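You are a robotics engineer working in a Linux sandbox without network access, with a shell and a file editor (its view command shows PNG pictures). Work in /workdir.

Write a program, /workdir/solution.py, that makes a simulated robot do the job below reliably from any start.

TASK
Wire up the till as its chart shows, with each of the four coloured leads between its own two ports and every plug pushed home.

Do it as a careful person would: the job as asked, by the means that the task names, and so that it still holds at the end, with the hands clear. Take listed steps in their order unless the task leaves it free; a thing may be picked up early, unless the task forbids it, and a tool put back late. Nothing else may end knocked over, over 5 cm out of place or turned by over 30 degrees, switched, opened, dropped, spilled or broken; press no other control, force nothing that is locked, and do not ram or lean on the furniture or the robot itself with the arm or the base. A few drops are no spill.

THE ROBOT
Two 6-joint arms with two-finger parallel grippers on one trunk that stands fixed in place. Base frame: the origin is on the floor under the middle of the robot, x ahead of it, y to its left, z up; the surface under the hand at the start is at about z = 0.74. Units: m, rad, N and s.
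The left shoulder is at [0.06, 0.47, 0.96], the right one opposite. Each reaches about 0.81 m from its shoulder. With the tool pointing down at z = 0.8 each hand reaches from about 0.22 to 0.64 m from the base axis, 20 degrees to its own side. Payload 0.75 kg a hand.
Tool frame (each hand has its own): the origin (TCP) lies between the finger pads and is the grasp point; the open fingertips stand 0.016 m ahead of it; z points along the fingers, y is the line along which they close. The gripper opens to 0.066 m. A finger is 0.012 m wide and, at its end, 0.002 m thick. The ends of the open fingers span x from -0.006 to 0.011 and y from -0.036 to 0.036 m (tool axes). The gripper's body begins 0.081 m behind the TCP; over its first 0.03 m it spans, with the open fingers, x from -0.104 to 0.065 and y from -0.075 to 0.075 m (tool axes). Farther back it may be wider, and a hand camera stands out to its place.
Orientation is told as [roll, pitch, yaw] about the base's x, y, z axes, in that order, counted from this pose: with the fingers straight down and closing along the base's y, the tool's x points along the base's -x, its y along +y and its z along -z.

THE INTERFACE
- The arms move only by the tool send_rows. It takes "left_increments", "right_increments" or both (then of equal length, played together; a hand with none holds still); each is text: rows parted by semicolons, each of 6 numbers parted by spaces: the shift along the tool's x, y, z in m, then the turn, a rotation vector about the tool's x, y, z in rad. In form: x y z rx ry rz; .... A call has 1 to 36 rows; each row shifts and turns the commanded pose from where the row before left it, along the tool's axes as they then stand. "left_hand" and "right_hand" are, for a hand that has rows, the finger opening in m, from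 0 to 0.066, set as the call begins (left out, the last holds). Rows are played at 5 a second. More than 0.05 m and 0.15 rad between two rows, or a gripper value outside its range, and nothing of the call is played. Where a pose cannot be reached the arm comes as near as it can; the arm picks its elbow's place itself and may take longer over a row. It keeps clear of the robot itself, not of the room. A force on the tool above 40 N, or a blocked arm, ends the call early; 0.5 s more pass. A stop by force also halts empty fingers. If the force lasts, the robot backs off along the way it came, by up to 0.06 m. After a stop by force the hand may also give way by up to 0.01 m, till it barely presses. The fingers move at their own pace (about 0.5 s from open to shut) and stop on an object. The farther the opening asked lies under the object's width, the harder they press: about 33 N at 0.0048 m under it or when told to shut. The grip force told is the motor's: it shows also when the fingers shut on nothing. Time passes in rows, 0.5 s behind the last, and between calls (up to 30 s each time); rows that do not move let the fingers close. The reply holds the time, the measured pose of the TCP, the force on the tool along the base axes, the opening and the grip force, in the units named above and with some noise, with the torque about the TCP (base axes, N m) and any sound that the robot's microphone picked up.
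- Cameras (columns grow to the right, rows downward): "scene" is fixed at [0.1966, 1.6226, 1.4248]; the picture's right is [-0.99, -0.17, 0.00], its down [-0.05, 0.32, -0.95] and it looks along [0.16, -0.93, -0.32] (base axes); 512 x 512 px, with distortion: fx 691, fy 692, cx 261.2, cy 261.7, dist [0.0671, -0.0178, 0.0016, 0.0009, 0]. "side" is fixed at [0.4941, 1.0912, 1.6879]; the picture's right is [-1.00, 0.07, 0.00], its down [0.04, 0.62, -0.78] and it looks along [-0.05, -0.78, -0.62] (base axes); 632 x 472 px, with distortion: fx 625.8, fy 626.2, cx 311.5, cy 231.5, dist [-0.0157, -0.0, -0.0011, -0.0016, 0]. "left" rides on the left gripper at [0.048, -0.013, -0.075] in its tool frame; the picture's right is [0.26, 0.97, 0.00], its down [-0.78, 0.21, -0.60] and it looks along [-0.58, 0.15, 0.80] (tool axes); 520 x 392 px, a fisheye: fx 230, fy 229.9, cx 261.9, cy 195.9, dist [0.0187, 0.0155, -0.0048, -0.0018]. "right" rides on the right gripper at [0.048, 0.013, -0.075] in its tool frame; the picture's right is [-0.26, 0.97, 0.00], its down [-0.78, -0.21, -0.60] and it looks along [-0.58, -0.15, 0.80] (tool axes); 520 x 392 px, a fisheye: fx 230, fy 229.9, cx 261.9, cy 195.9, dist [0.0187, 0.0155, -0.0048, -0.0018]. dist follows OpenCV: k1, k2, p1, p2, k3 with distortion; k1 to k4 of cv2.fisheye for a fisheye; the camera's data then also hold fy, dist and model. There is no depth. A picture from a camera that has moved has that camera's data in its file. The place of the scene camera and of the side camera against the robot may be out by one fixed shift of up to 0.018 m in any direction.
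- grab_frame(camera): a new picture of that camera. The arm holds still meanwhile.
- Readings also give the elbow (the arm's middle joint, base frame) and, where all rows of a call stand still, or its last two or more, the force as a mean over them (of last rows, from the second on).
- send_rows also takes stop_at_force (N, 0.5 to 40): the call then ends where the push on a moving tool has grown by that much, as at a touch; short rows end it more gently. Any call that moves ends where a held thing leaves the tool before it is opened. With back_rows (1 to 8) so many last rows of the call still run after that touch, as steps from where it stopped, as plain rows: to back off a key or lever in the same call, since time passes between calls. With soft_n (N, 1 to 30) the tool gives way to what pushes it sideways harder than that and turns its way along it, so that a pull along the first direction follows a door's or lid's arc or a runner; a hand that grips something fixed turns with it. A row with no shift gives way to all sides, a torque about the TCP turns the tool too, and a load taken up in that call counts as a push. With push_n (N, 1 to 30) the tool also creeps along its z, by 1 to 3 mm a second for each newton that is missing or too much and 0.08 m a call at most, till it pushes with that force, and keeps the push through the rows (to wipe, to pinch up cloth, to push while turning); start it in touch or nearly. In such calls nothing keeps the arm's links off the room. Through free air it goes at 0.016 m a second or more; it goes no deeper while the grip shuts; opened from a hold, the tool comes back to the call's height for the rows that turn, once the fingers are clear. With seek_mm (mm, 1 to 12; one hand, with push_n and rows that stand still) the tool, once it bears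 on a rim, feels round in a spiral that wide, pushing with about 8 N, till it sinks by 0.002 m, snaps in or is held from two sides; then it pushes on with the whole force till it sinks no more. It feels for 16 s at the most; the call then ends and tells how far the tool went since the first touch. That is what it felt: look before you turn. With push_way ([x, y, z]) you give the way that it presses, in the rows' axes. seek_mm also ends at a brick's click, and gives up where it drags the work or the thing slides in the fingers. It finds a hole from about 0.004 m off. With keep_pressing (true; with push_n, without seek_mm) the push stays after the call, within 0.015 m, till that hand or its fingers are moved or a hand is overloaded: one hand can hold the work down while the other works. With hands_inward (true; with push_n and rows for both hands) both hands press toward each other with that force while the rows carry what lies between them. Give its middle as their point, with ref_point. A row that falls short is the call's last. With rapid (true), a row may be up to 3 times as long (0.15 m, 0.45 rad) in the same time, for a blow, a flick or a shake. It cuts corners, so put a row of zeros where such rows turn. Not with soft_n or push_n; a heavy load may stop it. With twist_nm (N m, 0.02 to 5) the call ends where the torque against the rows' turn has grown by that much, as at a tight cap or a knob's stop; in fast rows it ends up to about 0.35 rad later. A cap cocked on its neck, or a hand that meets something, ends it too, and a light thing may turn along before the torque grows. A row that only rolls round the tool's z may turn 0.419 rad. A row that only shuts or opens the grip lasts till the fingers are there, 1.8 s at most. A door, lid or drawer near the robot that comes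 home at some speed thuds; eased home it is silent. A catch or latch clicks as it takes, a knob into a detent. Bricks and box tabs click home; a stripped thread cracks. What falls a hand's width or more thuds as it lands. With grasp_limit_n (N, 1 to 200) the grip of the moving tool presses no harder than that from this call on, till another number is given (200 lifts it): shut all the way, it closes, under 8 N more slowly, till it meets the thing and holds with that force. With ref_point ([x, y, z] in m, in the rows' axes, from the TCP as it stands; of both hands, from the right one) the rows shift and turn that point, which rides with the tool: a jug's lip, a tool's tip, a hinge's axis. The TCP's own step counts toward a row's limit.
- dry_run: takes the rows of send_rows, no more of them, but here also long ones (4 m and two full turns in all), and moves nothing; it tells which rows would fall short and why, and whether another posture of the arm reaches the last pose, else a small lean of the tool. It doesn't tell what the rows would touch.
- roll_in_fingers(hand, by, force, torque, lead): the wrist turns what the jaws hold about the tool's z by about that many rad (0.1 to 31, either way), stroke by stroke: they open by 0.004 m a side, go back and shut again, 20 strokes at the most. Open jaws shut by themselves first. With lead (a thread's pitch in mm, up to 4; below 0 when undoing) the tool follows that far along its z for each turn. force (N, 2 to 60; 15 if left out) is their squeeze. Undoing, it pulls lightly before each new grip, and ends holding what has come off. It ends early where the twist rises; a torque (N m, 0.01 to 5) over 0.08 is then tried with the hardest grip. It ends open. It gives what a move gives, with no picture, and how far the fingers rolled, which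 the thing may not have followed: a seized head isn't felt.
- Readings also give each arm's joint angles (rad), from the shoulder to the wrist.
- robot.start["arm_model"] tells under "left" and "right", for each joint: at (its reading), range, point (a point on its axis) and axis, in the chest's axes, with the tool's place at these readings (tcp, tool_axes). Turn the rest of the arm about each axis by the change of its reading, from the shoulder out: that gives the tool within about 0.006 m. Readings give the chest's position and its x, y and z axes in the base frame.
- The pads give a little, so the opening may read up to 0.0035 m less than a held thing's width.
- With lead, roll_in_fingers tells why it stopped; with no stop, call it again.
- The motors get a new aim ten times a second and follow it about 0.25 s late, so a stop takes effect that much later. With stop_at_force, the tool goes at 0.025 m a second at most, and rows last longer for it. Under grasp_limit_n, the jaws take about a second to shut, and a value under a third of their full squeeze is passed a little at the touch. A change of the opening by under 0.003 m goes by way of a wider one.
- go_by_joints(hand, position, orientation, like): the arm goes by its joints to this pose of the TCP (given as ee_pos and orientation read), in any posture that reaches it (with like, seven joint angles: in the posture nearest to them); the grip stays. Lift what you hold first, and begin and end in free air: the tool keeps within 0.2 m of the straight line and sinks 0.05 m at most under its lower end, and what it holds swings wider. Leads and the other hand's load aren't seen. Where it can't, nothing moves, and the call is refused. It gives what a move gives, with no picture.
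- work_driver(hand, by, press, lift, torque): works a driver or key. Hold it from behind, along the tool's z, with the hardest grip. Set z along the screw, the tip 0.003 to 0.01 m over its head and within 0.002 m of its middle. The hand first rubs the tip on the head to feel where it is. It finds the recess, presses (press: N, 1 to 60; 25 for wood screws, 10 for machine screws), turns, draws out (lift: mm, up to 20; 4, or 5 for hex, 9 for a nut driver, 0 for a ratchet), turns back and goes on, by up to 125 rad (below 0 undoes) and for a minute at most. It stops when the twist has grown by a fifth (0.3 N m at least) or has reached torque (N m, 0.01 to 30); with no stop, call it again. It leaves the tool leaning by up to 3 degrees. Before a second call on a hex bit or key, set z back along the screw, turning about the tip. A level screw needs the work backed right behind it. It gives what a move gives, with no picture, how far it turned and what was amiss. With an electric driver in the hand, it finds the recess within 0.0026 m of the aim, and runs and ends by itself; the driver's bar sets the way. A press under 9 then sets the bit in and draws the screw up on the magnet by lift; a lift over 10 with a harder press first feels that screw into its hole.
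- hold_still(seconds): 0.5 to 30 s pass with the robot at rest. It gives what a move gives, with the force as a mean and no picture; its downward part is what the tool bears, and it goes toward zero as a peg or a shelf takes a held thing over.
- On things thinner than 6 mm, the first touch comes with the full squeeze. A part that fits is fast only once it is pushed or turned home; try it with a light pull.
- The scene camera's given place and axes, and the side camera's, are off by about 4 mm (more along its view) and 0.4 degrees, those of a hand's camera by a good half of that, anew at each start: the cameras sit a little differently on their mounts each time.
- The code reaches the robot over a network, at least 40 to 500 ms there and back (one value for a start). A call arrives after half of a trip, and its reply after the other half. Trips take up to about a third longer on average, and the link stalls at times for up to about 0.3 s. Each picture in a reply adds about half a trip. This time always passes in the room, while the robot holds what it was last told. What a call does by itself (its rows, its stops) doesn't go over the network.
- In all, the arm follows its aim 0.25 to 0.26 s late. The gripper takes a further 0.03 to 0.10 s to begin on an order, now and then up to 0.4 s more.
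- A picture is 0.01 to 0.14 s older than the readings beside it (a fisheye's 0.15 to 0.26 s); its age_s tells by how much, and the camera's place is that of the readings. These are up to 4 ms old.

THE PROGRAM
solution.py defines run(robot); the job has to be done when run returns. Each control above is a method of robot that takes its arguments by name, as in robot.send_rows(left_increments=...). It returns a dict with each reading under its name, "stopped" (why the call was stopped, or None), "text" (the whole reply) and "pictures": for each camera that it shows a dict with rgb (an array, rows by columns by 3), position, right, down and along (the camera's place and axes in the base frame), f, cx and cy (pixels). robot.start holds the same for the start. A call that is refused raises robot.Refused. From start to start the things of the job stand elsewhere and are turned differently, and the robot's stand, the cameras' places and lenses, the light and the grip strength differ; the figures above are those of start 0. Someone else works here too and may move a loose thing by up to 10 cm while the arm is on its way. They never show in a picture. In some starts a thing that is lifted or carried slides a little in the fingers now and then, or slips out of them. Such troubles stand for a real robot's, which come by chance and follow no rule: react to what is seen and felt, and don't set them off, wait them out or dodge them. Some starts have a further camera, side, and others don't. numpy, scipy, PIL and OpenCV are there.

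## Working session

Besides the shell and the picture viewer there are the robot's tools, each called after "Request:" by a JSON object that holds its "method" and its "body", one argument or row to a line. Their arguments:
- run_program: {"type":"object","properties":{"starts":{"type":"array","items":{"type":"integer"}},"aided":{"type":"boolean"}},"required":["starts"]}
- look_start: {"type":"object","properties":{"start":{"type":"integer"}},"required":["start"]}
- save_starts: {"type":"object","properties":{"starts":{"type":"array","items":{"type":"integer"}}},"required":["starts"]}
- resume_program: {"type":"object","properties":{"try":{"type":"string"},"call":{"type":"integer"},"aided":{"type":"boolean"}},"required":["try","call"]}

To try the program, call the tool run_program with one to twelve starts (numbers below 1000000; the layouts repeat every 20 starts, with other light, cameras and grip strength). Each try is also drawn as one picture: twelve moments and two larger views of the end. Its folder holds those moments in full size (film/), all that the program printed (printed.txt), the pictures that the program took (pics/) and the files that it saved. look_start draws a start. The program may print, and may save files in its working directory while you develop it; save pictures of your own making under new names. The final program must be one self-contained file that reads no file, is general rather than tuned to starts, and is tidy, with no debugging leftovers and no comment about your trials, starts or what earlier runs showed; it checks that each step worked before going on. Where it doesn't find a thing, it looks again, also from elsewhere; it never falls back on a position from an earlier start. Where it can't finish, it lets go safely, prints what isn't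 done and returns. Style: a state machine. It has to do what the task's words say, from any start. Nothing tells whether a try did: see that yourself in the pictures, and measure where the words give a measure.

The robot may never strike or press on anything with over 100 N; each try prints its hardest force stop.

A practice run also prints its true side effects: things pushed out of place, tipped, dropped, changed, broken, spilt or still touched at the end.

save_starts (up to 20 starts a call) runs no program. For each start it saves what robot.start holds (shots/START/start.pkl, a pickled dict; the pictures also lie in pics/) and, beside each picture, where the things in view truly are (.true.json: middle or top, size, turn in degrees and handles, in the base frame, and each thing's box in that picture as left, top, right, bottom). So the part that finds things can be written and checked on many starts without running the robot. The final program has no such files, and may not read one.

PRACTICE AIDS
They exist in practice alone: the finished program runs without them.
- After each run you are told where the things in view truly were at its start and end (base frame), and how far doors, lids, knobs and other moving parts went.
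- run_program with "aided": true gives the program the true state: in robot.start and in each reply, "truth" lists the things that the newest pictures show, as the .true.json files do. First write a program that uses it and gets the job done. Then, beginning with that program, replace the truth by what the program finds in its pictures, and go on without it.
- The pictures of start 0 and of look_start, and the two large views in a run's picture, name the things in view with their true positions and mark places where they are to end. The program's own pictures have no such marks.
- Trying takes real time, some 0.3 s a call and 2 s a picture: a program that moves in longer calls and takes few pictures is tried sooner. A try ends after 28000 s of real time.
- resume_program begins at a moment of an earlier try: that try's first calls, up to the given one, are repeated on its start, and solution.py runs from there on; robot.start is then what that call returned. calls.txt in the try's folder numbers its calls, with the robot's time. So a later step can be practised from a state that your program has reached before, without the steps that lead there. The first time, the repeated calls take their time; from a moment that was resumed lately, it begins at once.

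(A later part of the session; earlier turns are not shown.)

```bash
cd /workdir; cat src/c_est.py src/d_arm.py
```

```text
# ---------------------------------------------------------------------------------- estimator

DEBUG = 0
SIDES = ('left', 'right')
OFFSETS = {'left': np.arange(0, 6), 'right': np.arange(6, 12)}
MOUNT = {'left': np.arange(12, 18), 'right': np.arange(18, 24)}
STAND = {name: np.arange(24, 27) + 3 * index for index, name in enumerate(DEVICES)}  # x, y, yaw
LEVEL = 39
PLUG = np.arange(40, 46)

# How a plug's pose may change between pictures: always a little, and now and then by a slide.
Sliding = namedtuple('Sliding', 'creep spread changes')
PADS = pose(-0.012, 0, 0.003)  # where the fingers press on a plug
IN_FINGERS = Sliding(
    (0.0001, 0.0001, 0.0001, 0.002, 0.006, 0.002), (0.003, 0, 0.003, 0, 0.1, 0),
    np.array([PADS @ pose(x, 0, z, pitch=pitch) @ inv(PADS) for x in centred(7) * 0.003
              for z in centred(17) * 0.0008 for pitch in centred(19) * 0.05]))
ON_BOARD = Sliding(
    (0.001, 0.001, 0, 0, 0, 0.02), (0.003, 0.003, 0, 0, 0, 0.1),
    np.array([PADS @ pose(x, y, yaw=yaw) @ inv(PADS) for x in centred(15) * 0.0015
              for y in centred(21) * 0.001 for yaw in centred(7) * 0.07]))


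class Estimate:
    """Kalman filter over the joint offsets, the camera mounts, the devices and one plug."""

    def __init__(self, start, arms, till):
        self.arms, self.holder = arms, None
        self.state, self.covariance = np.zeros(46), np.zeros((46, 46))
        self.mounts = {side: inv(arms[side].read(start)) @ Picture(start['pictures'][side]).camera
                       for side in SIDES}
        self.seen_at = {side: arms[side].joints for side in SIDES}
        for side in SIDES:
            self.doubt(OFFSETS[side], 0.035)
            self.doubt(MOUNT[side], [0.0025] * 3 + [0.005] * 3)
        self.reset([LEVEL], BOARD_LEVEL, 0.004)
        self.reset(PLUG, 0.0, 1.0)
        together, row = np.zeros((46, 3)), pose(*till[:2], yaw=till[2])
        for name, device in DEVICES.items():
            x, y, _ = place(row, (0, device.y, 0))
            self.reset(STAND[name], (x, y, till[2]), (0.002, 0.002, 0.01))
            together[STAND[name]] = [(1, 0, till[1] - y), (0, 1, x - till[0]), (0, 0, 1)]
        together *= (0.025, 0.025, 0.06)
        self.covariance += together @ together.T

    def doubt(self, part, spread):
        self.covariance[part, part] += np.square(spread)

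    def reset(self, part, value, spread):
        self.state[part] = value
        self.covariance[part, :] = self.covariance[:, part] = 0
        self.doubt(part, spread)

    def save(self):
        return self.state.copy(), self.covariance.copy()

    def restore(self, saved):
        self.state, self.covariance = saved[0].copy(), saved[1].copy()

    def offsets(self, side):
        return self.state[OFFSETS[side]]

    def hand(self, side):
        arm = self.arms[side]
        return arm.linkage.hand(arm.joints + self.offsets(side))

    def camera(self, side):
        return self.hand(side) @ self.mounts[side] @ pose(*self.state[MOUNT[side]])

    def device(self, name):
        x, y, yaw = self.state[STAND[name]]
        return pose(x, y, self.state[LEVEL], yaw=yaw)

    def port(self, port):
        return self.device(port.device) @ pose(0, port.y, PORT_Z)

    def plug(self):
        """The plug's state counts from the hand that holds it, else from the base."""
        own = pose(*self.state[PLUG])
        return self.hand(self.holder) @ own if self.holder else own

    def advance(self, side, picture):
        """Takes the arm to where a picture was taken; play and sag grow with the way it went."""
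        arm = self.arms[side]
        arm.joints = arm.linkage.solve(picture.camera @ inv(self.mounts[side]), arm.joints)
        moved = np.abs(arm.joints - self.seen_at[side])
        self.seen_at[side] = arm.joints
        self.doubt(OFFSETS[side], 0.0003 + np.minimum(0.3 * moved, 0.0012)
                   + 0.006 * min(moved[:3].sum(), 1.0))

    def slope(self, function):
        """The derivative of a function of the state."""
        value, columns = function(), []
        for index in range(46):
            self.state[index] += 1e-6
            columns.append((function() - value) / 1e-6)
            self.state[index] -= 1e-6
        return np.transpose(columns)

    def fit(self, misfit, prior):
        """The likeliest state, given a saved prior and misfit(), errors in units of their spread.

        Outliers are weighted down. Returns how far the prior had to give way, in the same units.
        """
        mean, root = prior[0], np.linalg.cholesky(prior[1] + 1e-14 * np.eye(46))
        for _ in range(6):
            errors, slope = misfit(), self.slope(misfit)
            design, target = slope @ root, slope @ (self.state - mean) - errors
            for bound in (60, 20, 8, 4, 2.5, 2.5):
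                weighted = design.T / (1 + (errors / bound) ** 2)
                knowledge = np.eye(46) + weighted @ design
                strain = np.linalg.solve(knowledge, weighted @ target)
                errors = design @ strain - target
            before, self.state = self.state, mean + root @ strain
            if np.abs(self.state - before).max() < 0.004:
                break
        self.covariance = root @ inv(knowledge) @ root.T
        return norm(strain)

    def errors(self, side, picture, sightings):
        """Misfit of (body, Sighting) pairs, where body() gives the body's pose."""
        camera, parts = inv(self.camera(side)), [np.zeros(0)]
        for body, seen in sightings:
            if len(seen.points):
                off = picture.pixels(camera @ body(), seen.points) - seen.pixels
                parts.append((off * seen.directions).sum(1))
        return np.concatenate(parts)

    def spot_label(self, side, picture, port):
        """Finds a port's label even far from where it is expected; tells whether it did."""
        body, label = partial(self.device, port.device), label_of(port)
        score, word = find_word(picture, inv(self.camera(side)) @ body(), label)
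        before = self.save()
        for moved in (0, 1) if score > 0.6 else ():
            self.doubt(STAND[port.device], moved * np.array([0.05, 0.05, 0.1]))
            prior, seen = self.save(), word
            for reach in (0.003, 0.002, 0):
                misfit = partial(self.errors, side, picture, [(body, seen)])
                strain = self.fit(misfit, prior)
                if reach:
                    seen = find_letters(picture, inv(self.camera(side)) @ body(), [label], reach)
            letters = np.sum(np.abs(misfit()).reshape(-1, 2).max(1) < 3)
            if DEBUG: print('   spot',port.label,'%.2f strain %.1f letters %d'%(score,strain,letters), np.abs(misfit()).round(1))
            if strain < 4.5 and letters >= 0.7 * len(label.text.replace(' ', '')):
                return True
            self.restore(before)
        return False

    def see_devices(self, side, picture, focus):
        """Corrects by the letters in view; returns how many were found on the device in focus."""
        device = self.device(focus)
        shift = find_shift(picture, inv(self.camera(side)) @ device, prints_on(focus))
        if norm(shift[:3, 3]) > 0.004:
            self.doubt(OFFSETS[side], 0.005)
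            self.doubt(STAND[focus], (0.002, 0.002, 0.01))
        if DEBUG and norm(shift[:3, 3]) > 0.004: print('   shift', shift[1:3,3]*1000)
        prior, shift = self.save(), device @ shift @ inv(device)
        for reach in (0.0032, 0.002, 0.0012):
            camera, shift = inv(self.camera(side)) @ shift, pose()
            sightings = {name: (partial(self.device, name),
                                find_letters(picture, camera @ self.device(name), prints_on(name), reach))
                         for name in DEVICES}
            self.fit(partial(self.errors, side, picture, sightings.values()), prior)
        return np.sum(np.abs(self.errors(side, picture, [sightings[focus]])) < 4) // 2

    def see_plug(self, side, picture, colour):
        """Corrects by the outline of the plug in work; returns how well that then fits."""
        prior, like = self.save(), picture.likeness(colour)
        for reach in (4, 3, 2):
            view = inv(self.camera(side)) @ self.plug()
            seen = find_edges(picture, view, plug_outline(view, colour, self.holder), reach, like, 0.3)
            self.fit(partial(self.errors, side, picture, [(self.plug, seen)]), prior)
        return rate_places(picture, like, [inv(self.camera(side)) @ self.plug()], colour)[0]

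    def see_fingers(self, side, picture, other):
        """Finds how the camera sits on the hand, from two pictures of the open fingers."""
        picture, body = copy(picture), partial(self.hand, side)
        picture.rgb = np.maximum(picture.rgb, other.rgb)  # only the fingers are dark in both
        prior, dark = self.save(), ramp(cv2.GaussianBlur(picture.rgb.mean(-1), (0, 0), 0.8), 120, 60)
        for reach in (12, 8, 4, 3):
            seen = find_edges(picture, inv(self.camera(side)) @ body(), finger_outline(), reach, dark, 0.6)
            self.fit(partial(self.errors, side, picture, [(body, seen)]), prior)

    def recast_plug(self, new_state, holder):
        """Replaces the plug's state by a function of the state, keeping what they share."""
        change = np.eye(46)
        change[PLUG] = self.slope(new_state)
        self.state[PLUG], self.holder = new_state(), holder
        self.covariance = change @ self.covariance @ change.T

    def lay_plug(self, where):
        """Takes a plug that lies on the board into work."""
        x, y, _, _, _, yaw = numbers(where)
        self.recast_plug(lambda: np.array([x, y, self.state[LEVEL] + PLUG_HEIGHT / 2, 0, 0, yaw]), None)
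        self.doubt(PLUG, (0.003, 0.003, 0.0002, 0.01, 0.007, 0.1))

    def take_plug(self, side):
        """The fingers have shut: their pads centre the plug and square it."""
        def in_hand():
            own = inv(self.hand(side)) @ self.plug() @ pose(-PLUG_LENGTH / 2)
            x, _, z, _, pitch, _ = numbers(own)
            return numbers(pose(x, 0, z, pitch=pitch) @ pose(PLUG_LENGTH / 2))
        self.recast_plug(in_hand, side)
        self.doubt(PLUG, (0.0005, 0.0003, 0.0005, 0.01, 0.015, 0.008))

    def search_plug(self, side, picture, colour, changes, spread):
        """Goes on from the best of some changes to the plug's pose; returns how well that fits."""
        views = inv(self.camera(side)) @ self.plug() @ changes
        best = changes[rate_places(picture, picture.likeness(colour), views, colour).argmax()]
        self.state[PLUG] = numbers(pose(*self.state[PLUG]) @ best)
        self.doubt(PLUG, spread)
        return self.see_plug(side, picture, colour)

    def follow_plug(self, side, picture, colour):
        """Corrects the held or lying plug, also if it has slid; returns how well it fits."""
        sliding = IN_FINGERS if self.holder else ON_BOARD
        self.doubt(PLUG, sliding.creep)
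        before = self.save()
        steady = self.see_plug(side, picture, colour)
        after = self.save()
        self.restore(before)
        slid = self.search_plug(side, picture, colour, sliding.changes, sliding.spread)
        if DEBUG: print('   steady %.2f slid %.2f'%(steady,slid), (self.state[PLUG]-after[0][PLUG])*1000)
        if slid > steady + 0.03:
            return slid
        self.restore(after)
        return steady

    def see_in_port(self, side, picture, port):
        """Looks for a plug in a port: how well it fits, and by how much it stands out."""
        gaps = np.arange(0, PLUGS[port.colour].tip, 0.001)
        views = inv(self.camera(side)) @ self.port(port) @ np.array([pose(-gap) for gap in gaps])
        gap = gaps[rate_places(picture, picture.likeness(port.colour), views, port.colour).argmax()]
        self.recast_plug(lambda: numbers(self.port(port) @ pose(-gap)), None)
        play = max(1.0, gap / 0.002)  # a plug that is not home droops
        self.doubt(PLUG, (0.003, 0.0004, 0.0002 * play, 0.02, 0.015 * play, 0.02))
        score = self.see_plug(side, picture, port.colour)
        return score, -(inv(self.port(port)) @ self.plug())[0, 3]
# --------------------------------------------------------------------------------------- arms


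class Setback(Exception):
    """A step did not work."""


class Arm:
    """Moves one arm, making up for the friction and the softness of its joints."""

    # By how much a joint's command leads it when it has come to rest, going up and going down.
    LEADS = np.array([[3, -3, 3, 2, 1, 2], [-3, -42, -14, -2, -4, -3]]) / 1000
    LEARNING = np.array([0.2, 0.6, 0.4, 0.15, 0.2, 0.15])
    NOT_WORTH_REVERSING = np.array([0.8, 6, 4, 3, 1.5, 5]) / 1000
    STIFFNESS = np.array([150, 300, 350, 90, 400, 20])  # N m / rad

    def __init__(self, robot, side):
        self.robot, self.side = robot, side
        self.linkage = Linkage(robot.start, side)
        self.leads, self.ways, self.heard = self.LEADS.copy(), np.ones(6), ''
        self.note(robot.start)
        self.command, self.aim = self.read(robot.start), self.joints
        self.adrift = True  # the robot's commanded pose may differ from self.command
        self.park = pose(0.35, 0.4 if side == 'left' else -0.4, 1.02, pitch=-1.3)
        self.park_joints = self.linkage.solve(self.park, (0.5, -0.5, 2.5, 0, -0.5, 0))

    def read(self, reply):
        return pose(*reply[self.side + '_ee_pos'], *reply[self.side + '_orientation'])

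    def note(self, reply):
        near = np.array(reply[self.side + '_joint angles'])[REAL_JOINTS]
        self.joints = self.linkage.solve(self.read(reply), near)
        self.opening = reply[self.side + '_opening']
        self.force = np.array(reply[self.side + '_wrist_force'])
        self.heard += ''.join(text for text in reply['text'].splitlines() if text.startswith('heard'))

    def unfold(self):
        """Goes to the parking pose with the wrist bent upward, the posture for all the work."""
        where = numbers(self.park).tolist()
        reply = self.robot.go_by_joints(hand=self.side, position=where[:3], orientation=where[3:],
                                        like=np.insert(self.park_joints, 2, 0).tolist())
        self.note(reply)
        self.adrift = bool(reply['stopped'])
        self.command = self.read(reply) if self.adrift else self.park

    def reaches(self, goals):
        """Whether the hand gets through these poses, with room in its joints."""
        joints, last = self.park_joints, self.park
        for goal in goals:
            for last in line(last, goal, 0.08):
                joints = self.linkage.solve(last, joints)
            room = np.minimum(joints - self.linkage.limits[:, 0], self.linkage.limits[:, 1] - joints)
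            if norm(difference(self.linkage.hand(joints), goal)) > 1e-4 or room.min() < 0.1:
                return False
        return True

    def send(self, commands, opening=None):
        """Plays commanded poses, one a row, and sets the fingers."""
        rows = []
        for goal in commands:
            for command in line(self.command, goal, 0.045):
                step, self.command = inv(self.command) @ command, command
                row = np.r_[TOOL_AXES @ step[:3, 3], TOOL_AXES @ turn_vector(step[:3, :3])]
                rows.append(' '.join(f'{value:.7f}' for value in row))
        fingers = {} if opening is None else {self.side + '_hand': opening}
        for first in range(0, len(rows), 36):
            reply = self.robot.send_rows(
                **{self.side + '_increments': '; '.join(rows[first:first + 36])}, **fingers)
            self.note(reply)
            if reply['stopped'] or 'out of reach' in reply['text']:
                self.command, self.adrift = self.read(reply), True
                raise Setback(reply['stopped'] or 'a pose is out of reach')

    def set_fingers(self, opening):
        self.send([self.command] * 4, opening)

    def command_for(self, goal, offsets, point, force):
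        """The command that takes the hand to goal and presses with force at a point of it.

        A joint that would have to cross its friction's dead band for a tiny step stays, and the
        others put the point in its place.
        """
        target = self.linkage.solve(goal, self.aim + offsets)
        slope = self.linkage.jacobian(target, place(goal, point))
        step = target - offsets - self.aim
        stays = (step * self.ways < 0) & (np.abs(step) < self.NOT_WORTH_REVERSING)
        if stays.any():
            weighted = slope / np.repeat([0.0003, 0.015], 3)[:, None]
            missing = weighted @ (step * stays)
            free = weighted * ~stays
            step = step * ~stays + np.linalg.solve(free.T @ free + 1e3 * np.eye(6), free.T @ missing)
        self.ways = np.where(step * self.ways < -2e-4, -self.ways, self.ways)
        self.aim = self.aim + step
        lead = np.where(self.ways > 0, *self.leads)
        return self.linkage.hand(self.aim + lead + slope[:3].T @ force / self.STIFFNESS)

    def move(self, goals, offsets, point, opening=None):
        """Goes through free air by way of the goals, and learns the joints' leads."""
        self.aim = start = self.joints
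        last, commands = self.linkage.hand(self.joints + offsets), []
        for goal in goals:
            path = line(last, goal, 0.03)
            if goal is goals[-1] and norm(difference(last, goal)[:3]) > 0.008:
                path[-1:] = line(([last] + path)[-2], goal, 0.012)
            commands += [self.command_for(step, offsets, point, np.zeros(3)) for step in path]
            last = goal
        self.send(commands + commands[-1:], opening)
        learning = self.LEARNING * (np.abs(self.aim - start) > 0.001) * (self.aim - self.joints)
        self.leads += learning * [self.ways > 0, self.ways < 0]
        self.leads = np.clip(self.leads, self.LEADS - 0.012, self.LEADS + 0.012)

    def press(self, steps, offsets, point):
        """Goes on from the last aim through (goal, force) steps, in touch with something."""
        commands = [self.command_for(goal, offsets, point, force) for goal, force in steps]
        self.send(commands + commands[-1:])

    def relax(self):
        """Stays where it is without pressing."""
        self.send([self.linkage.hand(self.joints + self.leads.mean(0))] * 2)
```

```bash
cd /workdir; cat src/b_vision.py
```

```text
# ----------------------------------------------------------------------------------- pictures

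# Points of a body (its own axes) seen at pixels; only the error along each direction counts,
# and a direction's length is one over the pixel error to expect.
Sighting = namedtuple('Sighting', 'points pixels directions')


def ramp(value, low, high):
    return np.clip((value - low) / (high - low), 0, 1)


def chroma(rgb):
    """Red against blue, and green against both, whatever the brightness."""
    red, green, blue = np.moveaxis(rgb, -1, 0)
    return np.stack([red - blue, 2 * green - red - blue], -1) / (red + green + blue + 12)[..., None]


def balanced(rgb):
    """Takes out a camera's colour cast and exposure: the whitest things in view become neutral."""
    pixels = cv2.GaussianBlur(rgb, (0, 0), 1.5)[::3, ::3].reshape(-1, 3)
    pixels = pixels[pixels.max(1) <= max(245, np.median(pixels.max(1)))]
    whiteness = pixels.min(1)
    return rgb * (210 / (pixels[whiteness >= np.percentile(whiteness, 95)].mean(0) + 1))


def sample(image, pixels):
    return cv2.remap(image, pixels.astype(np.float32), None, cv2.INTER_CUBIC)


def summit(scores):
    """Offset (column, row) of the best score from the middle, to a fraction of a cell, or None."""
    row, column = np.unravel_index(np.argmax(scores), scores.shape)
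    if not (0 < row < scores.shape[0] - 1 and 0 < column < scores.shape[1] - 1):
        return None
    s = scores[row - 1:row + 2, column - 1:column + 2]
    slope = np.array([s[1, 2] - s[1, 0], s[2, 1] - s[0, 1]]) / 2
    twist = (s[0, 2] + s[2, 0] - s[0, 0] - s[2, 2]) / 4
    bend = np.array([[2 * s[1, 1] - s[1, 0] - s[1, 2], twist],
                     [twist, 2 * s[1, 1] - s[0, 1] - s[2, 1]]])
    if np.linalg.eigvalsh(bend)[0] < 1e-3:
        return None
    return (column, row) + np.linalg.solve(bend, slope) - (np.array(scores.shape[::-1]) - 1) / 2


def centred(count):
    return (count - 1) / 2 - np.arange(count)


class Picture:
    """One picture with its lens. A view is the pose of a body in the camera's axes."""

    def __init__(self, data):
        self.rgb = balanced(np.asarray(data['rgb'], np.float32))
        self.grey = cv2.cvtColor(self.rgb, cv2.COLOR_RGB2GRAY)
        self.camera = frame(data['position'],
                            square_axes([data['right'], data['down'], data['along']]))
        self.focal = np.array([data['f'], data.get('fy', data['f'])])
        self.centre = np.array([data['cx'], data['cy']])
        self.fisheye = data.get('model') == 'fisheye'
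        self.bend = np.r_[1.0, data.get('dist', [])[:4 if self.fisheye else 2]][::-1]

    def pixels(self, view, points):
        seen = place(view, points)
        aside = np.hypot(seen[..., 0], seen[..., 1]) + 1e-12
        angle = np.arctan2(aside, seen[..., 2])
        radius = np.minimum(angle, 1.5) if self.fisheye else np.tan(np.minimum(angle, 0.8))
        scale = radius * np.polyval(self.bend, radius ** 2) / aside
        return seen[..., :2] * scale[..., None] * self.focal + self.centre

    def likeness(self, colour):
        """How much each pixel looks like a plug of that colour, from 0 to 1."""
        rgb = cv2.GaussianBlur(self.rgb, (0, 0), 0.8)
        warm, green = np.moveaxis(chroma(rgb), -1, 0)
        if colour == 'red':
            return ramp(green, -0.08, -0.25)
        if colour == 'blue':
            return ramp(warm, -0.06, -0.22)
        if colour == 'yellow':
            return ramp(0.6 * warm + 0.8 * green, 0.2, 0.3)
        return (ramp(warm, 0.14, 0.07) * ramp(warm, -0.14, -0.08) * ramp(green, -0.12, -0.06)
                * ramp(rgb.sum(-1), 40, 160))

    def from_above(self, image, view, middle, size, cell):
        """The image laid out on a level plane; also the point under each cell."""
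        x, y = np.meshgrid(*(centred(round(length / cell)) * cell for length in size), indexing='ij')
        points = np.stack([x, y, 0 * x], -1) + middle
        return sample(image, self.pixels(view, points)), points


def find_till(picture):
    """The till by the colours of its keys: (score, x, y, yaw) of its front face."""
    cell, best = 0.004, (0.0,)
    x, y = np.meshgrid(centred(33) * cell, centred(73) * cell, indexing='ij')
    column = np.floor(len(KEYS) / 2 - y / KEY_PITCH)
    pattern = np.zeros(x.shape + (2,), np.float32)
    for index, colour in enumerate(KEYS):
        pattern[(column == index) & (np.abs(x) < KEYS_DEPTH / 2)] = CHROMA[colour]
    colours = chroma(cv2.GaussianBlur(picture.rgb, (0, 0), 1.0))
    for yaw in np.radians(np.arange(-24, 25, 6)):
        plane = pose(0.52, 0, BOARD_LEVEL + KEYS_MIDDLE[2], yaw=yaw)
        flat, points = picture.from_above(colours, inv(picture.camera) @ plane, 0, (0.7, 1.2), cell)
        flat += np.random.default_rng(0).normal(0, 0.02, flat.shape).astype(np.float32)
        _, score, _, (j, i) = cv2.minMaxLoc(cv2.matchTemplate(flat, pattern, cv2.TM_CCOEFF_NORMED))
        front = place(plane, points[i + len(x) // 2, j + len(x.T) // 2] - KEYS_MIDDLE)
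        best = max(best, (score, front[0], front[1], yaw))
    return best


# ---------------------------------------------------------------------------------- lettering

def arc(x, y, width, height, start, end):
    angles = np.radians(np.linspace(start, end, 13))
    return list(zip(x + width * np.cos(angles), y + height * np.sin(angles)))


STEM = [(20, -9), (20, 109)]
GLYPHS = {  # capitals 100 high: advance in bold, advance in thin type, the strokes' middle lines
    ' ': (40.4, 40.4, []),
    'A': (105, 97, [[(11, -9), (52.5, 102), (94, -9)], [(27, 33), (78, 33)]]),
    'B': (105, 97, [STEM, [(20, 92), *arc(63, 72, 21, 20, 90, -90), (20, 52)],
                    [*arc(64, 30, 24, 22, 90, -90), (20, 8)]]),
    'C': (105, 105, [arc(56, 50, 39.5, 43, 35, 325)]),
    'D': (105, 105, [STEM, [(20, 92), *arc(48, 50, 40.5, 42, 90, -90), (20, 8)]]),
    'E': (97, 97, [STEM, [(20, 92), (88, 92)], [(20, 51), (84, 51)], [(20, 8), (91, 8)]]),
    'I': (40.4, 40.4, [STEM]),
    'K': (105, 97, [STEM, [(24, 40), (92, 107)], [(46, 58), (97, -7)]]),
    'L': (88.8, 80.8, [STEM, [(20, 8), (84, 8)]]),
    'M': (121, 121, [[(19, -9), (19, 109)], [(21, 109), (60.5, 0), (100, 109)],
                     [(102, -9), (102, 109)]]),
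    'N': (105, 105, [[(19, -9), (19, 109)], [(17, 108), (88, -8)], [(86, -9), (86, 109)]]),
    'O': (113, 113, [arc(56.5, 50, 40, 43, 0, 180), arc(56.5, 50, 40, 43, 180, 360)]),
    'P': (97, 97, [STEM, [(20, 92), *arc(56, 67.5, 25.5, 24.5, 90, -90), (20, 43)]]),
    'R': (105, 105, [STEM, [(20, 92), *arc(60, 69, 25, 23, 90, -90), (20, 46)],
                     [(63, 46), (95, -9)]]),
    'S': (97, 97, [arc(48, 72, 29, 21, 15, 250) + arc(47.5, 29, 33, 22, 70, -170)]),
    'T': (88.8, 88.8, [[(2, 92), (87, 92)], [(44.4, 92), (44.4, -9)]]),
    'U': (105, 105, [[(19, 109), *arc(52, 38, 33, 31, 180, 360), (85, 109)]]),
    'V': (97, 97, [[(8.5, 109), (48.5, -2), (88.5, 109)]]),
    'Y': (97, 97, [[(8, 109), (48.5, 45), (89, 109)], [(48.5, 47), (48.5, -9)]]),
    '2': (80.8, 80.8, [[*arc(40, 71, 24, 22, 170, -35), (20, 22), (13, 8)], [(5, 8), (75, 8)]]),
    '4': (80.8, 80.8, [[(57, -9), (57, 109)], [(57, 102), (9, 31)], [(2, 28), (80, 28)]]),
}
KERNING = {'AT': -10.8, 'TA': -10.8, 'AY': -13.3}

Print = namedtuple('Print', 'text y z height bold ink')  # a line of text on a device's face


def label_of(port):
    return Print(port.label, port.y + 0.00017, LABEL_Z, port.label_height, True,
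                 DEVICES[port.device].ink)


def prints_on(name):
    device = DEVICES[name]
    return ([label_of(port) for port in CHART if port.device == name]
            + [Print(name, 0.00017, NAME_Z, device.name_height, False, device.ink)])


@lru_cache(None)
def typeset(printed, cell, blur):
    """The line as an image, and the column of each letter's middle."""
    fine, lefts, width = 8, [], 0.0
    advances = [GLYPHS[letter][0 if printed.bold else 1] for letter in printed.text]
    for index, advance in enumerate(advances):
        lefts.append(width)
        width += advance + KERNING.get(printed.text[index:index + 2], 0)
    scale = printed.height / 100 / cell
    size = np.round(np.array([width, 100]) * scale + 0.005 / cell).astype(int)
    image = np.zeros(size[::-1] * fine, np.uint8)
    pen, stretch = ((10.3, 8.2), 1.0) if printed.bold else ((6.8, 5.6), 1.05)
    for letter, left, advance in zip(printed.text, lefts, advances):
        for stroke in GLYPHS[letter][2]:
            path = ((np.array(stroke) - (0, 50)) * (advance / GLYPHS[letter][0], -stretch)
                    + (left - width / 2, 0))
            for a, b in zip(path[:-1], path[1:]):
                along = 0.8 * (b - a) / (norm(b - a) + 1e-9)
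                across = np.array([-along[1], along[0]]) / 0.8 * pen
                a, b = a - along, b + along
                corners = np.array([a + across, b + across, b - across, a - across])
                corners = (corners * scale + size / 2) * fine - 0.5
                cv2.fillConvexPoly(image, np.round(16 * corners).astype(np.int32), 255, shift=4)
    image[np.abs(centred(len(image))) > 50.5 * scale * fine] = 0
    image = cv2.resize(np.float32(image) * printed.ink, size.tolist(), interpolation=cv2.INTER_AREA)
    middles = [size[0] / 2 + (left + (advance - width) / 2) * scale
               for letter, left, advance in zip(printed.text, lefts, advances) if letter != ' ']
    return cv2.GaussianBlur(image, (0, 0), blur / cell), middles


def face_points(rows, columns, cell):
    z, y = np.meshgrid(centred(rows) * cell, centred(columns) * cell, indexing='ij')
    return np.stack([0 * y, y, z], -1)


def point_sighting(points, pixels, errors):
    """A Sighting in which both of each pixel's coordinates count."""
    points, pixels = np.reshape(points, (-1, 3)), np.reshape(pixels, (-1, 2))
    directions = np.eye(2) / np.reshape(errors, (-1, 1, 1)) * np.ones((len(points), 1, 1))
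    return Sighting(points.repeat(2, 0), pixels.repeat(2, 0), directions.reshape(-1, 2))


def find_word(picture, view, printed):
    """Searches a wide part of the picture for a whole label: (score, Sighting of its corners)."""
    cell, best = 0.001, (0.0, None)
    pattern, _ = typeset(printed, cell, 0.0008)
    grid = face_points(len(pattern) + 110, len(pattern.T) + 260, cell)
    corners = np.array([(0, y, z) for y in (-0.025, 0, 0.025) for z in (-0.005, 0.005)])
    middle = np.array([0, printed.y, printed.z])
    grey = cv2.GaussianBlur(picture.grey, (0, 0), 0.7)
    for scale in 1.06 ** np.arange(-7, 8):
        for roll in (-0.07, 0.0, 0.07):
            warp = view @ frame(middle, scale * turn((roll, 0, 0)))
            flat = sample(grey, picture.pixels(warp, grid))
            _, score, _, (j, i) = cv2.minMaxLoc(cv2.matchTemplate(flat, pattern, cv2.TM_CCOEFF_NORMED))
            if score > best[0]:
                shift = np.array([0, 130 - j, 55 - i]) * cell
                best = score, point_sighting(corners + middle, picture.pixels(warp, corners + shift), 1.0)
    return best


def match_letters(picture, view, prints, reach, cell):
    """For each legible letter on a device: its place, and its scores at shifts of up to reach."""
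    margin, eye = round(reach / cell), inv(view)[:3, 3]
    for printed in prints:
        middle = np.array([0, printed.y, printed.z])
        if printed.height * picture.focal[0] * -eye[0] / norm(middle - eye) ** 2 < 4.5:
            continue
        pattern, columns = typeset(printed, cell, 0.0006)
        rows, width = pattern.shape
        grid = face_points(rows + 2 * margin, width + 2 * margin, cell) + middle
        flat = sample(picture.grey, picture.pixels(view, grid))
        half = printed.height / cell * (0.65 if printed.bold else 1.3)
        for column in columns if printed.bold else columns[1::2]:
            a, b = max(0, int(column - half)), min(width, int(column + half) + 1)
            yield (middle + (0, (width / 2 - column) * cell, 0),
                   cv2.matchTemplate(flat[:, a:b + 2 * margin], pattern[:, a:b], cv2.TM_CCOEFF_NORMED))


def find_shift(picture, view, prints):
    """The shift along a device's face on which its labels' letters agree, else none, as a pose."""
    cell, votes = 0.0006, np.zeros((1, 1))
    for _, scores in match_letters(picture, view, [p for p in prints if p.bold], 0.024, cell):
        votes = votes + cv2.blur(cv2.dilate(ramp(scores, 0.6, 0.9), np.ones((5, 5))), (3, 3))
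    row, column = np.unravel_index(np.argmax(votes), votes.shape)
    shift = centred(len(votes))[[column, row]] * cell
    return pose(0, *shift) if votes.max() > 1.6 else pose()


def find_letters(picture, view, prints, reach):
    """Finds single letters on a device within reach of where they are expected."""
    cell, points, pixels, errors = 0.0004, [], [], []
    for point, scores in match_letters(picture, view, prints, reach, cell):
        offset = summit(scores)
        if offset is not None and scores.max() > 0.75:
            points.append(point)
            pixels.append(picture.pixels(view, point - np.r_[0, offset] * cell))
            errors.append(0.1 + 1.2 * (1 - scores.max()))
    return point_sighting(points, pixels, errors)


# ----------------------------------------------------------------------------------- outlines

def plug_box(colour):
    """Middle and half sizes of a plug's body, less its rounding."""
    half = np.array([PLUG_LENGTH, PLUGS[colour].width, PLUG_HEIGHT]) / 2
    return np.array([-PLUG_LENGTH / 2, 0, 0]), half - PLUG_ROUNDING


def plug_outline(view, colour, held=False):
    """The edges of a plug's body that bound it in this view, as (start, end, outward)."""
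    middle, half = plug_box(colour)
    eye, edges = inv(view)[:3, 3] - middle, []
    for along, a, b in ((0, 1, 2), (1, 2, 0), (2, 0, 1)):
        for sign_a, sign_b in ((1, 1), (1, -1), (-1, 1), (-1, -1)):
            if held and along == 0 and sign_a * eye[1] > 0:
                continue  # a finger covers it
            if (sign_a * eye[a] > half[a]) != (sign_b * eye[b] > half[b]):
                corner, reach = np.zeros(3), np.zeros(3)
                corner[a], corner[b], reach[along] = sign_a * half[a], sign_b * half[b], half[along]
                outward = np.cross(reach, eye - corner)
                outward *= np.sign(outward @ corner) / norm(outward)
                centre = middle + corner + PLUG_ROUNDING * outward
                edges.append((centre - reach, centre + reach, outward))
    return edges


def finger_outline():
    """The edges that bound the open fingers' ends as their camera sees them, in the hand's axes."""
    corners = np.array([(-0.0141, 0.0444, 0.008), (-0.0096, 0.0327, -0.0164),
                        (0.0003, 0.0324, -0.0158), (0.0093, 0.0348, 0.010)])
    outwards = np.array([(-0.9, 0.4, -0.3), (0, -0.7, -0.7), (0.7, -0.7, 0)])
    return [(corners[k] * mirror, corners[k + 1] * mirror, outwards[k] * mirror)
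            for mirror in ((1, 1, 1), (1, -1, 1)) for k in range(3)]


def find_edges(picture, view, edges, reach, inside, error):
    """Finds straight edges within reach pixels; inside maps what the body looks like."""
    points, pixels, directions = [], [], []
    steps = np.arange(-reach - 3, reach + 3.1, 0.5)
    for start, end, outward in edges:
        length = norm(np.diff(picture.pixels(view, [start, end]), axis=0))
        pieces = int(np.clip(length // 8, 1, 4))
        for part in np.linspace(0.04, 0.96, 5 * pieces).reshape(pieces, 5):
            on_edge = start + part[:, None] * (end - start)
            seen = picture.pixels(view, on_edge)
            normal = (seen[-1] - seen[0])[::-1] * (1, -1)
            normal *= np.sign(normal @ (picture.pixels(view, on_edge[2] + 0.001 * outward) - seen[2]))
            normal /= norm(normal) + 1e-9
            across = seen[:, None] + steps[:, None] * normal
            profile = sample(picture.rgb, across).mean(0)
            profile = profile - 0.5 * profile.mean(1, keepdims=True)
            like = sample(inside, across).mean(0)
            change = norm(profile[5:-3] - profile[3:-5], axis=1)
            merit = (change * (0.15 + like[:-8]) * (1.3 - like[8:])
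                     * np.exp(-(steps[4:-4] / reach) ** 2))
            k = 2 + np.argmax(merit[2:-2])
            k += np.argmax(change[k - 1:k + 2]) - 1
            before, peak, after = change[k - 1:k + 2]
            if peak > 2.5 and peak > max(before, after) and like[k] > 0.1:
                offset = steps[k + 4] + 0.25 * (after - before) / (2 * peak - before - after)
                points.append(on_edge[2])
                pixels.append(seen[2] + offset * normal)
                directions.append(normal / (error + 2.5 / peak))
    return Sighting(np.reshape(points, (-1, 3)), np.reshape(pixels, (-1, 2)),
                    np.reshape(directions, (-1, 2)))


def rate_places(picture, like, views, colour):
    """How well a plug fits the picture in each of some views that differ little, from 0 to 1.

    Each edge of its outline needs the plug's colour on the inside and something else outside.
    """
    views = np.array(views)
    reference = views[len(views) // 2]
    gap = 1.5 * norm(reference[:3, 3]) / picture.focal[0]
    supports, lengths = [], []
    for start, end, outward in plug_outline(reference, colour):
        on_edge = np.linspace(start, end, 19)[1::2]
        inner, outer = (
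            picture.pixels(np.eye(4), points @ views[:, :3, :3].swapaxes(1, 2) + views[:, None, :3, 3])
            for points in (on_edge - gap * outward, on_edge + gap * outward))
        within, without = sample(picture.rgb, inner), sample(picture.rgb, outer)
        contrast = norm(within - without, axis=-1) / (norm(within + without, axis=-1) + 40)
        within, without = sample(like, inner), sample(like, outer)
        support = ramp(within, 0, 0.6) * (2 * ramp(contrast, 0.02, 0.22) + ramp(within - without, 0, 0.7))
        supports.append(support.mean(1) / 3)
        lengths.append(np.clip(norm(np.diff(picture.pixels(reference, [start, end]), axis=0)), 6, 30))
    return np.exp(np.average(np.log(np.array(supports) + 0.1), 0, lengths)) - 0.1


def find_lying(picture, view, colour, middle, size):
    """Plugs that lie on a part of the board, whose pose is view: [(score, pose), ...]."""
    cell, like, half = 0.001, picture.likeness(colour), pose(PLUG_LENGTH / 2)
    flat, points = picture.from_above(like, view, (*middle, PLUG_HEIGHT / 2), size, cell)
    thick, rays = cv2.blur(flat, (15, 15)), place(view, points)
    clear = rays[..., 2] > 0.5 * norm(rays, axis=-1)  # the fisheye's rim has colour fringes
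    blobs = (thick - 0.6 * cv2.blur(flat, (61, 61))) * clear
    shifts = [(x, y) for x in np.linspace(-0.009, 0.009, 7) for y in np.linspace(-0.006, 0.006, 5)]
    lead = [[(-x, y, -0.003) for y in np.linspace(-0.012, 0.012, 13)] for x in (0.052, 0.06, 0.068)]
    found = []
    for _ in range(6):
        _, most, _, (j, i) = cv2.minMaxLoc(blobs)
        if most < 0.4:
            break
        near = (norm(points - points[i, j], axis=-1) < 0.025) * np.maximum(thick - 0.35, 0) ** 2
        where = pose(*np.tensordot(near, points, 2) / near.sum()) @ half
        cv2.circle(blobs, (j, i), 30, 0, -1)
        for yaws, scale in ((np.arange(-180, 180, 12), 1.0), (np.arange(-12, 13, 3), 0.3)):
            best, score, about = -1, 0, where @ inv(half)
            for yaw in np.radians(yaws):
                turned = about @ pose(yaw=yaw) @ half
                tried = [turned @ frame((scale * x, scale * y, 0), np.eye(3)) for x, y in shifts]
                scores = rate_places(picture, like, view @ np.array(tried), colour)
                chosen = tried[scores.argmax()]
                behind = sample(like, picture.pixels(view @ chosen, lead)).max(1).mean()
                merit = scores.max() + 0.15 * behind + 0.02 * chosen[0, 0]
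                if merit > best:
                    best, score, where = merit, scores.max(), chosen
        found.append((score, where))
    return found
```

```bash
cd /workdir; cat wrap.py; cat dev.py; cat tr.sh; cat t24.py; cat moved.py
```

```text
import sys, importlib.util, shutil
sys.path.insert(0,'/workdir')
import dev
def run(robot):
    shutil.copy('/workdir/sol.py','sol_used.py')
    spec=importlib.util.spec_from_file_location('sol_used','sol_used.py'); S=importlib.util.module_from_spec(spec); spec.loader.exec_module(S); S.DEBUG=1
    dev.traced(S,robot,open('trace.txt','w'))
"""dev wrapper: records calls, traces the job against the truth"""
import sys, pickle, time, io, traceback, contextlib
import numpy as np, cv2
from numpy.linalg import inv, norm
np.set_printoptions(precision=1,suppress=True,linewidth=220,sign=' ')
def pack(rep):
    r=dict(rep); r['pictures']={k:dict(v,rgb=cv2.imencode('.png',np.asarray(v['rgb']))[1]) for k,v in rep.get('pictures',{}).items()}; return r
def unpack(rep):
    r=dict(rep); r['pictures']={k:dict(v,rgb=cv2.imdecode(v['rgb'],1)) for k,v in rep.get('pictures',{}).items()}; return r
class Rec:
    def __init__(s,robot):
        s.r=robot; s.start=robot.start; s.Refused=robot.Refused; s.log=[('start',{},pack(robot.start))]; s.truth={}; s.t=0; s.n=0; s.last=None; s.note(robot.start); s.npic=0
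    def note(s,rep):
        s.t=rep.get('time_s',s.t); s.last=rep
        if rep.get('truth'):
            for t in rep['truth']:
                s.truth[t['name']]=[]
            for t in rep['truth']: s.truth[t['name']].append(t)
    def __getattr__(s,name):
        def call(**kw):
            s.n+=1
            try: rep=getattr(s.r,name)(**kw)
            except s.Refused as e:
                s.log.append((name,kw,str(e))); raise
            s.log.append((name,kw,pack(rep))); s.note(rep); return rep
        return call
class Replay:
    class Refused(Exception): pass
    class End(BaseException): pass
    def __init__(s,path): s.L=pickle.load(open(path,'rb')); s.start=unpack(s.L[0][2]); s.i=0
    def __getattr__(s,name):
        def call(**kw):
            s.i+=1
            if s.i>=len(s.L) or s.L[s.i][0]!=name: raise Replay.End(s.i)
            if isinstance(s.L[s.i][2],str): raise s.Refused(s.L[s.i][2])
            return unpack(s.L[s.i][2])
        return call
def traced(S,robot,out,prefix='',hook=None):
    R=Rec(robot); snaps=[]; P=lambda *a: print('%3d %5.1f'%(R.n,R.t),*a,file=out,flush=True)
    def true_port(port):
        t=R.truth.get(port.device.lower())
        if t: t=t[0]; return S.pose(*t['centre'][:2],.749,yaw=np.radians(t['yaw']+90))@S.pose(-.055,port.y,S.PORT_Z)
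    def true_plug(job):
        col=job.port.colour; T=R.truth.get(col+' plug'); tp=true_port(job.port)
        if not T or tp is None: return
        near=(tp@inv(job.estimate.port(job.port))@job.estimate.plug())[:3,3]
        t=min(T,key=lambda t:norm(np.array(t['centre'])-near))
        return inv(tp)@S.pose(*t['centre'],0,np.radians(90-t['tilt']),np.radians(t['yaw']+90))@S.pose(.02+S.PLUGS[col].tip/2)
    def where(job):
        if job.port is None: return ''
        e=S.numbers(inv(job.estimate.port(job.port))@job.estimate.plug()@S.pose(S.PLUGS[job.port.colour].tip)); o='tip %s %s'%(e[:3]*1000,np.degrees(e[3:]))
        t=true_plug(job) if R.last.get('truth') else None
        if t is not None: t=S.numbers(t); o+=' TRUE %s %s'%(t[:3]*1000,np.degrees(t[4:]))
        return o
    job=S.Job(R)
    def wrap(cls,name,after=None,before=None):
        f=getattr(cls,name)
        def g(self,*a,**k):
            if before: before(self,*a)
            r=f(self,*a,**k)
            if after: after(self,r,*a)
            return r
        g.__name__=name; setattr(cls,name,g)
    src=open(S.__file__).read(); import re
    for name in re.findall(r'def (\w+)\(self\)',src[src.index('# -- states'):]):
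        wrap(S.Job,name,before=lambda j,name=name:P('==',name,*((j.side,j.port.colour,j.port.label) if j.port and name in('inspect_port','recover') else ())))
    def snap(tag,E,r,side,pic,colour):
        snaps.append(dict(n=R.n,tag=tag,score=r,side=side,colour=colour,view=inv(E.camera(side))@E.plug(),holder=E.holder,state=E.state.copy(),port=inv(E.camera(side))@E.port(job.port)))
        P('  ',tag,np.round(np.float64(r),4).tolist(),where(job),('own %s'%((lambda v:np.r_[v[:3]*1000,np.degrees(v[3:])])(S.numbers(S.GRIP@inv(E.hand(side))@E.plug()))) if norm((inv(E.hand(side))@E.plug())[:3,3])<.06 else ''))
    depth=[0]
    def enter(*a): depth[0]+=1
    def leave(tag):
        def f(E,r,side,pic,c,*a):
            depth[0]-=1
            if not depth[0]: snap(tag,E,r,side,pic,getattr(c,'colour',c))
        return f
    for n in('see_plug','follow_plug','see_in_port'): wrap(S.Estimate,n,leave(n),enter)
    h0=[0]
    wrap(S.Estimate,'see_devices',lambda E,r,side,pic,*a:P('   letters',r,'jump',(inv(E.port(job.port))@E.hand(side))[:3,3]*1000-h0[0]),lambda E,side,pic,*a:h0.__setitem__(0,(inv(E.port(job.port))@E.hand(side))[:3,3]*1000))
    wrap(S.Estimate,'spot_label',lambda E,r,side,pic,port:P('   spot',r,E.state[S.STAND[port.device]]*1000))
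    wrap(S.Job,'press',lambda j,r,*st:P('   press',np.array(st[-1])*[1000,1000,1000,1],where(j),'F',j.arm.force,j.arm.heard))
    wrap(S.Job,'move',lambda j,r,*g:P('   move off',(lambda v:np.r_[v[:3]*1000,np.degrees(v[3:])])(S.difference(g[-1],j.hand())),where(j) if j.estimate.holder else '','F',j.arm.force,'op',j.arm.opening,j.arm.heard))
    if hook: hook(job,R,P,wrap)
    class Tee:
        def write(s,t):
            out.write(t)
            if not t.startswith('   ') and t.strip() and not s.dbg: real.write(t+'\n')
            if t.startswith('   '): s.dbg=True
            if t.endswith('\n'): s.dbg=False
        dbg=False
        def flush(s): pass
    real=sys.stdout
    try:
        with contextlib.redirect_stdout(Tee()): job.run()
    except Replay.End as e: print('replay ended',e)
    except Exception: traceback.print_exc(file=out); traceback.print_exc(file=real)
    finally:
        if not isinstance(robot,Replay): pickle.dump(R.log,open(prefix+'log.pkl','wb'))
        pickle.dump(snaps,open(prefix+'snaps.pkl','wb'))
    return job
#!/bin/bash
# tr.sh run from to [pattern to drop]
awk -v a=$2 -v b=$3 '{ if ($1 ~ /^[0-9]+$/ && $2 ~ /^[0-9.]+$/) n=$1; if (n>=a && n<=b) print }' runs/$1/trace.txt | grep -v -E "${4:-XXXX}" | sed -e 's/  */ /g' -e 's/\[ /[/g' -e 's/ \]/]/g' -e 's/^ *\([0-9]*\) [0-9.]* /\1 /' -e 's/heard: //g' | cut -c1-200
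import re,glob,sys,numpy as np
np.set_printoptions(precision=1,suppress=True,linewidth=200)
for f in sorted(sum([glob.glob('runs/%s/trace.txt'%a) for a in sys.argv[1:]],[])):
    s=''
    for l in open(f):
        if '==' in l: state=l.split()[3]
        if '== inspect_port' in l: col=l.split()[5]+' '+l.split()[6]
        m=re.search(r'steady (\S+) slid (\S+) \[(.*)\]',l)
        if m: s='%s>%s %.0f'%(m.group(1),m.group(2),np.degrees(float(m.group(3).split()[4])/1000)); big=float(m.group(2))>float(m.group(1))+.03 and abs(float(m.group(3).split()[4]))>40
        m=re.search(r'follow_plug \S+ tip \[(.*?)\] \[(.*?)\] TRUE \[(.*?)\] \[(.*?)\]',l)
        if m and state in('carry','line_up','enter'):
            e,ea,t,ta=[np.array(x.split(),float) for x in m.groups()]; d=np.r_[e-t,ea[1:]-ta]
            if big or abs(d[3])>3.5 or abs(d[1:3]).max()>2: print(f[-12:-10],l.split()[0],col,state,s,'err',d)
# lists truth jumps of devices and of plugs other than the colour in work
import pickle,sys,re,numpy as np
for d in sys.argv[1:]:
    L=pickle.load(open(d+'/log.pkl','rb')); col={}; c=None
    for l in open(d+'/trace.txt'):
        if '== inspect_port' in l: col[int(l.split()[0])]=l.split()[5]
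    last={}; first={}; out=[]
    for n,(name,kw,r) in enumerate(L):
        c=col.get(n-1,c)
        if isinstance(r,str): continue
        T={}
        for t in r.get('truth') or []: T.setdefault(t['name'],[]).append(np.r_[t['centre']])
        for k,v in T.items():
            if 'lead' in k: continue
            if 'plug' in k:
                known=last.setdefault(k,[])
                for p in v:
                    if len(known)<2 and all(np.linalg.norm(p-q)>.05 for q in known) and n==0: known.append(p); continue
                    if not known: known.append(p); continue
                    i=np.argmin([np.linalg.norm(p-q) for q in known]); dd=np.linalg.norm(p-known[i])
                    if dd>.004 and c!=k.split()[0]: out.append('%d %s %.0f'%(n,k,dd*1000))
                    known[i]=p
            else:
                p=v[0]; first.setdefault(k,p)
                if k in last and np.linalg.norm(p-last[k])>.0025: out.append('%d %s %s'%(n,k,((p-last[k])*1000).round()))
                last[k]=p
    print(d[-7:],out[:12],'| total',{k[:6]:int(np.linalg.norm(last[k]-first[k])*1000) for k in first if np.linalg.norm(last[k]-first[k])>.0015})
```

```bash
cd /workdir; cp -r src src_v12; cat t23.py; python t23.py '012_*' | head -70; python t24.py '012_*' | head -50
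```

```text
import re,glob,sys,numpy as np
np.set_printoptions(precision=1,suppress=True,linewidth=200)
pre=[];post=[];sl=[]
for f in sorted(sum([glob.glob('runs/%s/trace.txt'%a) for a in sys.argv[1:]],[])):
    for l in open(f):
        if '==' in l: state=l.split()[3]
        if '== inspect_port' in l: col=l.split()[5]
        m=re.search(r'steady (\S+) slid (\S+) \[(.*)\]',l)
        if m and float(m.group(2))>float(m.group(1))+.03 and state in('carry','line_up','enter'):
            d=np.array(m.group(3).split(),float)
            if abs(d[4])>40: sl.append('%s %s %s>%s %.0f'%(f[-12:-10],col[:3],m.group(1),m.group(2),np.degrees(d[4]/1000)))
        m=re.search(r'(press \[ *4\. .*?\]|follow_plug \S+) tip \[(.*?)\] \[.*?\] TRUE \[(.*?)\]',l)
        if m and state=='enter':
            e,t=[np.array(x.split(),float) for x in m.groups()[1:]]; (pre if 'press' in l else post).append((e[0],np.hypot(*e[1:]),t[0]))
print(sl)
for name,X in(('pre',pre),('post',post)):
    X=np.array(X)
    for k,Y in(('face',X[X[:,2]<1.2]),('in',X[X[:,2]>=1.2])): print(name,k,len(Y),'x',np.sort(Y[:,0])[-14:] if k=='face' else np.sort(Y[:,0])[:24],'\n      x-lat',np.sort(Y[:,0]-Y[:,1])[-14:] if k=='face' else np.sort(Y[:,0]-Y[:,1])[:24])
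['20 gre 0.54>0.59 -4', '22 gre 0.50>0.55 -5', '23 gre 0.52>0.56 4', '23 gre 0.50>0.56 2', '24 yel 0.80>0.85 -4', '24 gre 0.47>0.58 -2', '24 gre 0.49>0.57 5', '24 gre 0.47>0.58 -3', '24 gre 0.38>0.51 4', '24 red 0.43>0.71 -3', '28 gre 0.51>0.59 -5', '34 blu 0.51>0.60 -9', '34 gre 0.53>0.61 3', '37 blu 0.48>0.73 -12']
pre face 15 x [-2.2 -2.1 -0.3  1.4  1.5  1.7  2.1  2.1  2.4  2.5  2.5  2.9  3.7  3.8] 
      x-lat [-5.  -4.8 -2.9 -2.2 -1.9 -0.6 -0.5 -0.1 -0.1  0.5  0.5  0.8  1.   3.1]
pre in 124 x [1.7 2.1 2.2 2.3 2.3 2.4 2.5 2.7 2.7 2.8 2.8 2.8 2.9 2.9 2.9 2.9 3.1 3.3 3.3 3.4 3.4 3.4 3.4 3.5] 
      x-lat [1.3 1.6 1.6 1.7 1.7 1.9 1.9 1.9 2.1 2.2 2.3 2.4 2.4 2.5 2.6 2.6 2.7 2.7 2.7 2.8 2.8 2.8 2.8 2.9]
post face 15 x [-0.4 -0.3  0.3  0.4  0.7  0.8  0.8  1.5  2.4  2.4  2.7  3.4  3.7  4.7] 
      x-lat [-4.9 -4.3 -4.1 -2.7 -2.5 -2.2 -1.7 -1.6 -1.4 -0.2 -0.   0.3  0.6  3. ]
post in 48 x [1.7 2.2 2.3 2.3 2.4 2.4 2.4 2.5 2.6 2.7 2.7 2.8 2.8 2.8 2.9 2.9 3.  3.1 3.1 3.2 3.2 3.3 3.4 3.5] 
      x-lat [1.  1.3 1.4 1.5 1.6 1.9 1.9 2.  2.  2.1 2.1 2.2 2.2 2.4 2.4 2.4 2.4 2.5 2.5 2.7 2.7 2.8 2.8 2.9]
20 150 grey DATA carry 0.54>0.59 -4 err [-3.6 -0.3  1.7 -2.9  0.1]
20 152 grey DATA line_up 0.54>0.56 4 err [-3.2 -0.3  1.8 -3.8  0. ]
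20 157 grey DATA enter 0.56>0.56 5 err [-2.9  0.3  2.  -3.6 -0.2]
21 11 yellow DATA carry 0.49>0.47 -1 err [ 0.1 -2.1  0.5  0.6 -0.8]
22 106 grey DATA carry 0.50>0.55 -5 err [-4.   0.   2.7 -4.8 -0.2]
22 108 grey DATA line_up 0.52>0.57 -0 err [-2.7  0.5  1.7 -5.   0.1]
23 11 yellow DATA carry 0.66>0.65 -0 err [-1.7 -4.8  0.1  0.6 -0.4]
23 108 grey DATA carry 0.52>0.56 4 err [ 2.   0.8 -1.8  4.1  0.1]
23 115 grey DATA enter 0.50>0.56 2 err [ 4.2  1.2 -1.9  5.   0.3]
24 38 yellow SCANNER carry 0.80>0.85 -4 err [-1.5 -1.1  1.2 -3.9 -1. ]
24 40 yellow SCANNER line_up 0.80>0.80 3 err [-0.6 -0.6  1.6 -4.1 -1.1]
24 113 grey DATA carry 0.47>0.58 -2 err [-1.6  1.1  0.7 -2.6  0.3]
24 142 grey DATA enter 0.49>0.57 5 err [ 2.9  0.8 -1.8  5.9  0.2]
24 157 grey DATA carry 0.47>0.58 -3 err [-3.4  0.3  1.3 -3.  -0. ]
24 159 grey DATA line_up 0.38>0.51 4 err [0.2 1.1 0.2 0.7 0.1]
24 205 red 24 carry 0.43>0.71 -3 err [ 1.7  1.  -0.2 -0.7  0.4]
28 156 grey DATA line_up 0.51>0.59 -5 err [-2.9 -0.1  1.5 -3.4 -0.4]
28 181 grey DATA line_up 0.54>0.57 5 err [ 1.6  1.3 -1.2  5.6 -1.1]
28 184 grey DATA enter 0.49>0.51 3 err [ 2.6  0.2 -1.3  4.1 -0.1]
34 60 blue DISPLAY carry 0.51>0.60 -9 err [ 0.2 -0.4  0.9 -0.4 -0.1]
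34 113 grey DATA line_up 0.53>0.61 3 err [ 1.2  0.2 -0.6  3.8  0. ]
34 116 grey DATA enter 0.53>0.54 0 err [ 2.   0.3 -1.   4.5  0.3]
34 119 grey DATA enter 0.53>0.47 -3 err [ 2.4  0.4 -0.9  4.   0.3]
37 59 blue DISPLAY carry 0.49>0.49 -11 err [ 1.7  0.5 -2.  11.5  0. ]
37 61 blue DISPLAY carry 0.48>0.73 -12 err [ 0.6  0.3  0.2 -0.9 -0.2]
37 129 grey DATA carry 0.50>0.53 4 err [ 2.6  0.3 -0.8  4.1 -1.1]
37 131 grey DATA line_up 0.50>0.51 2 err [ 2.2  0.1 -1.8  4.7 -1. ]
```

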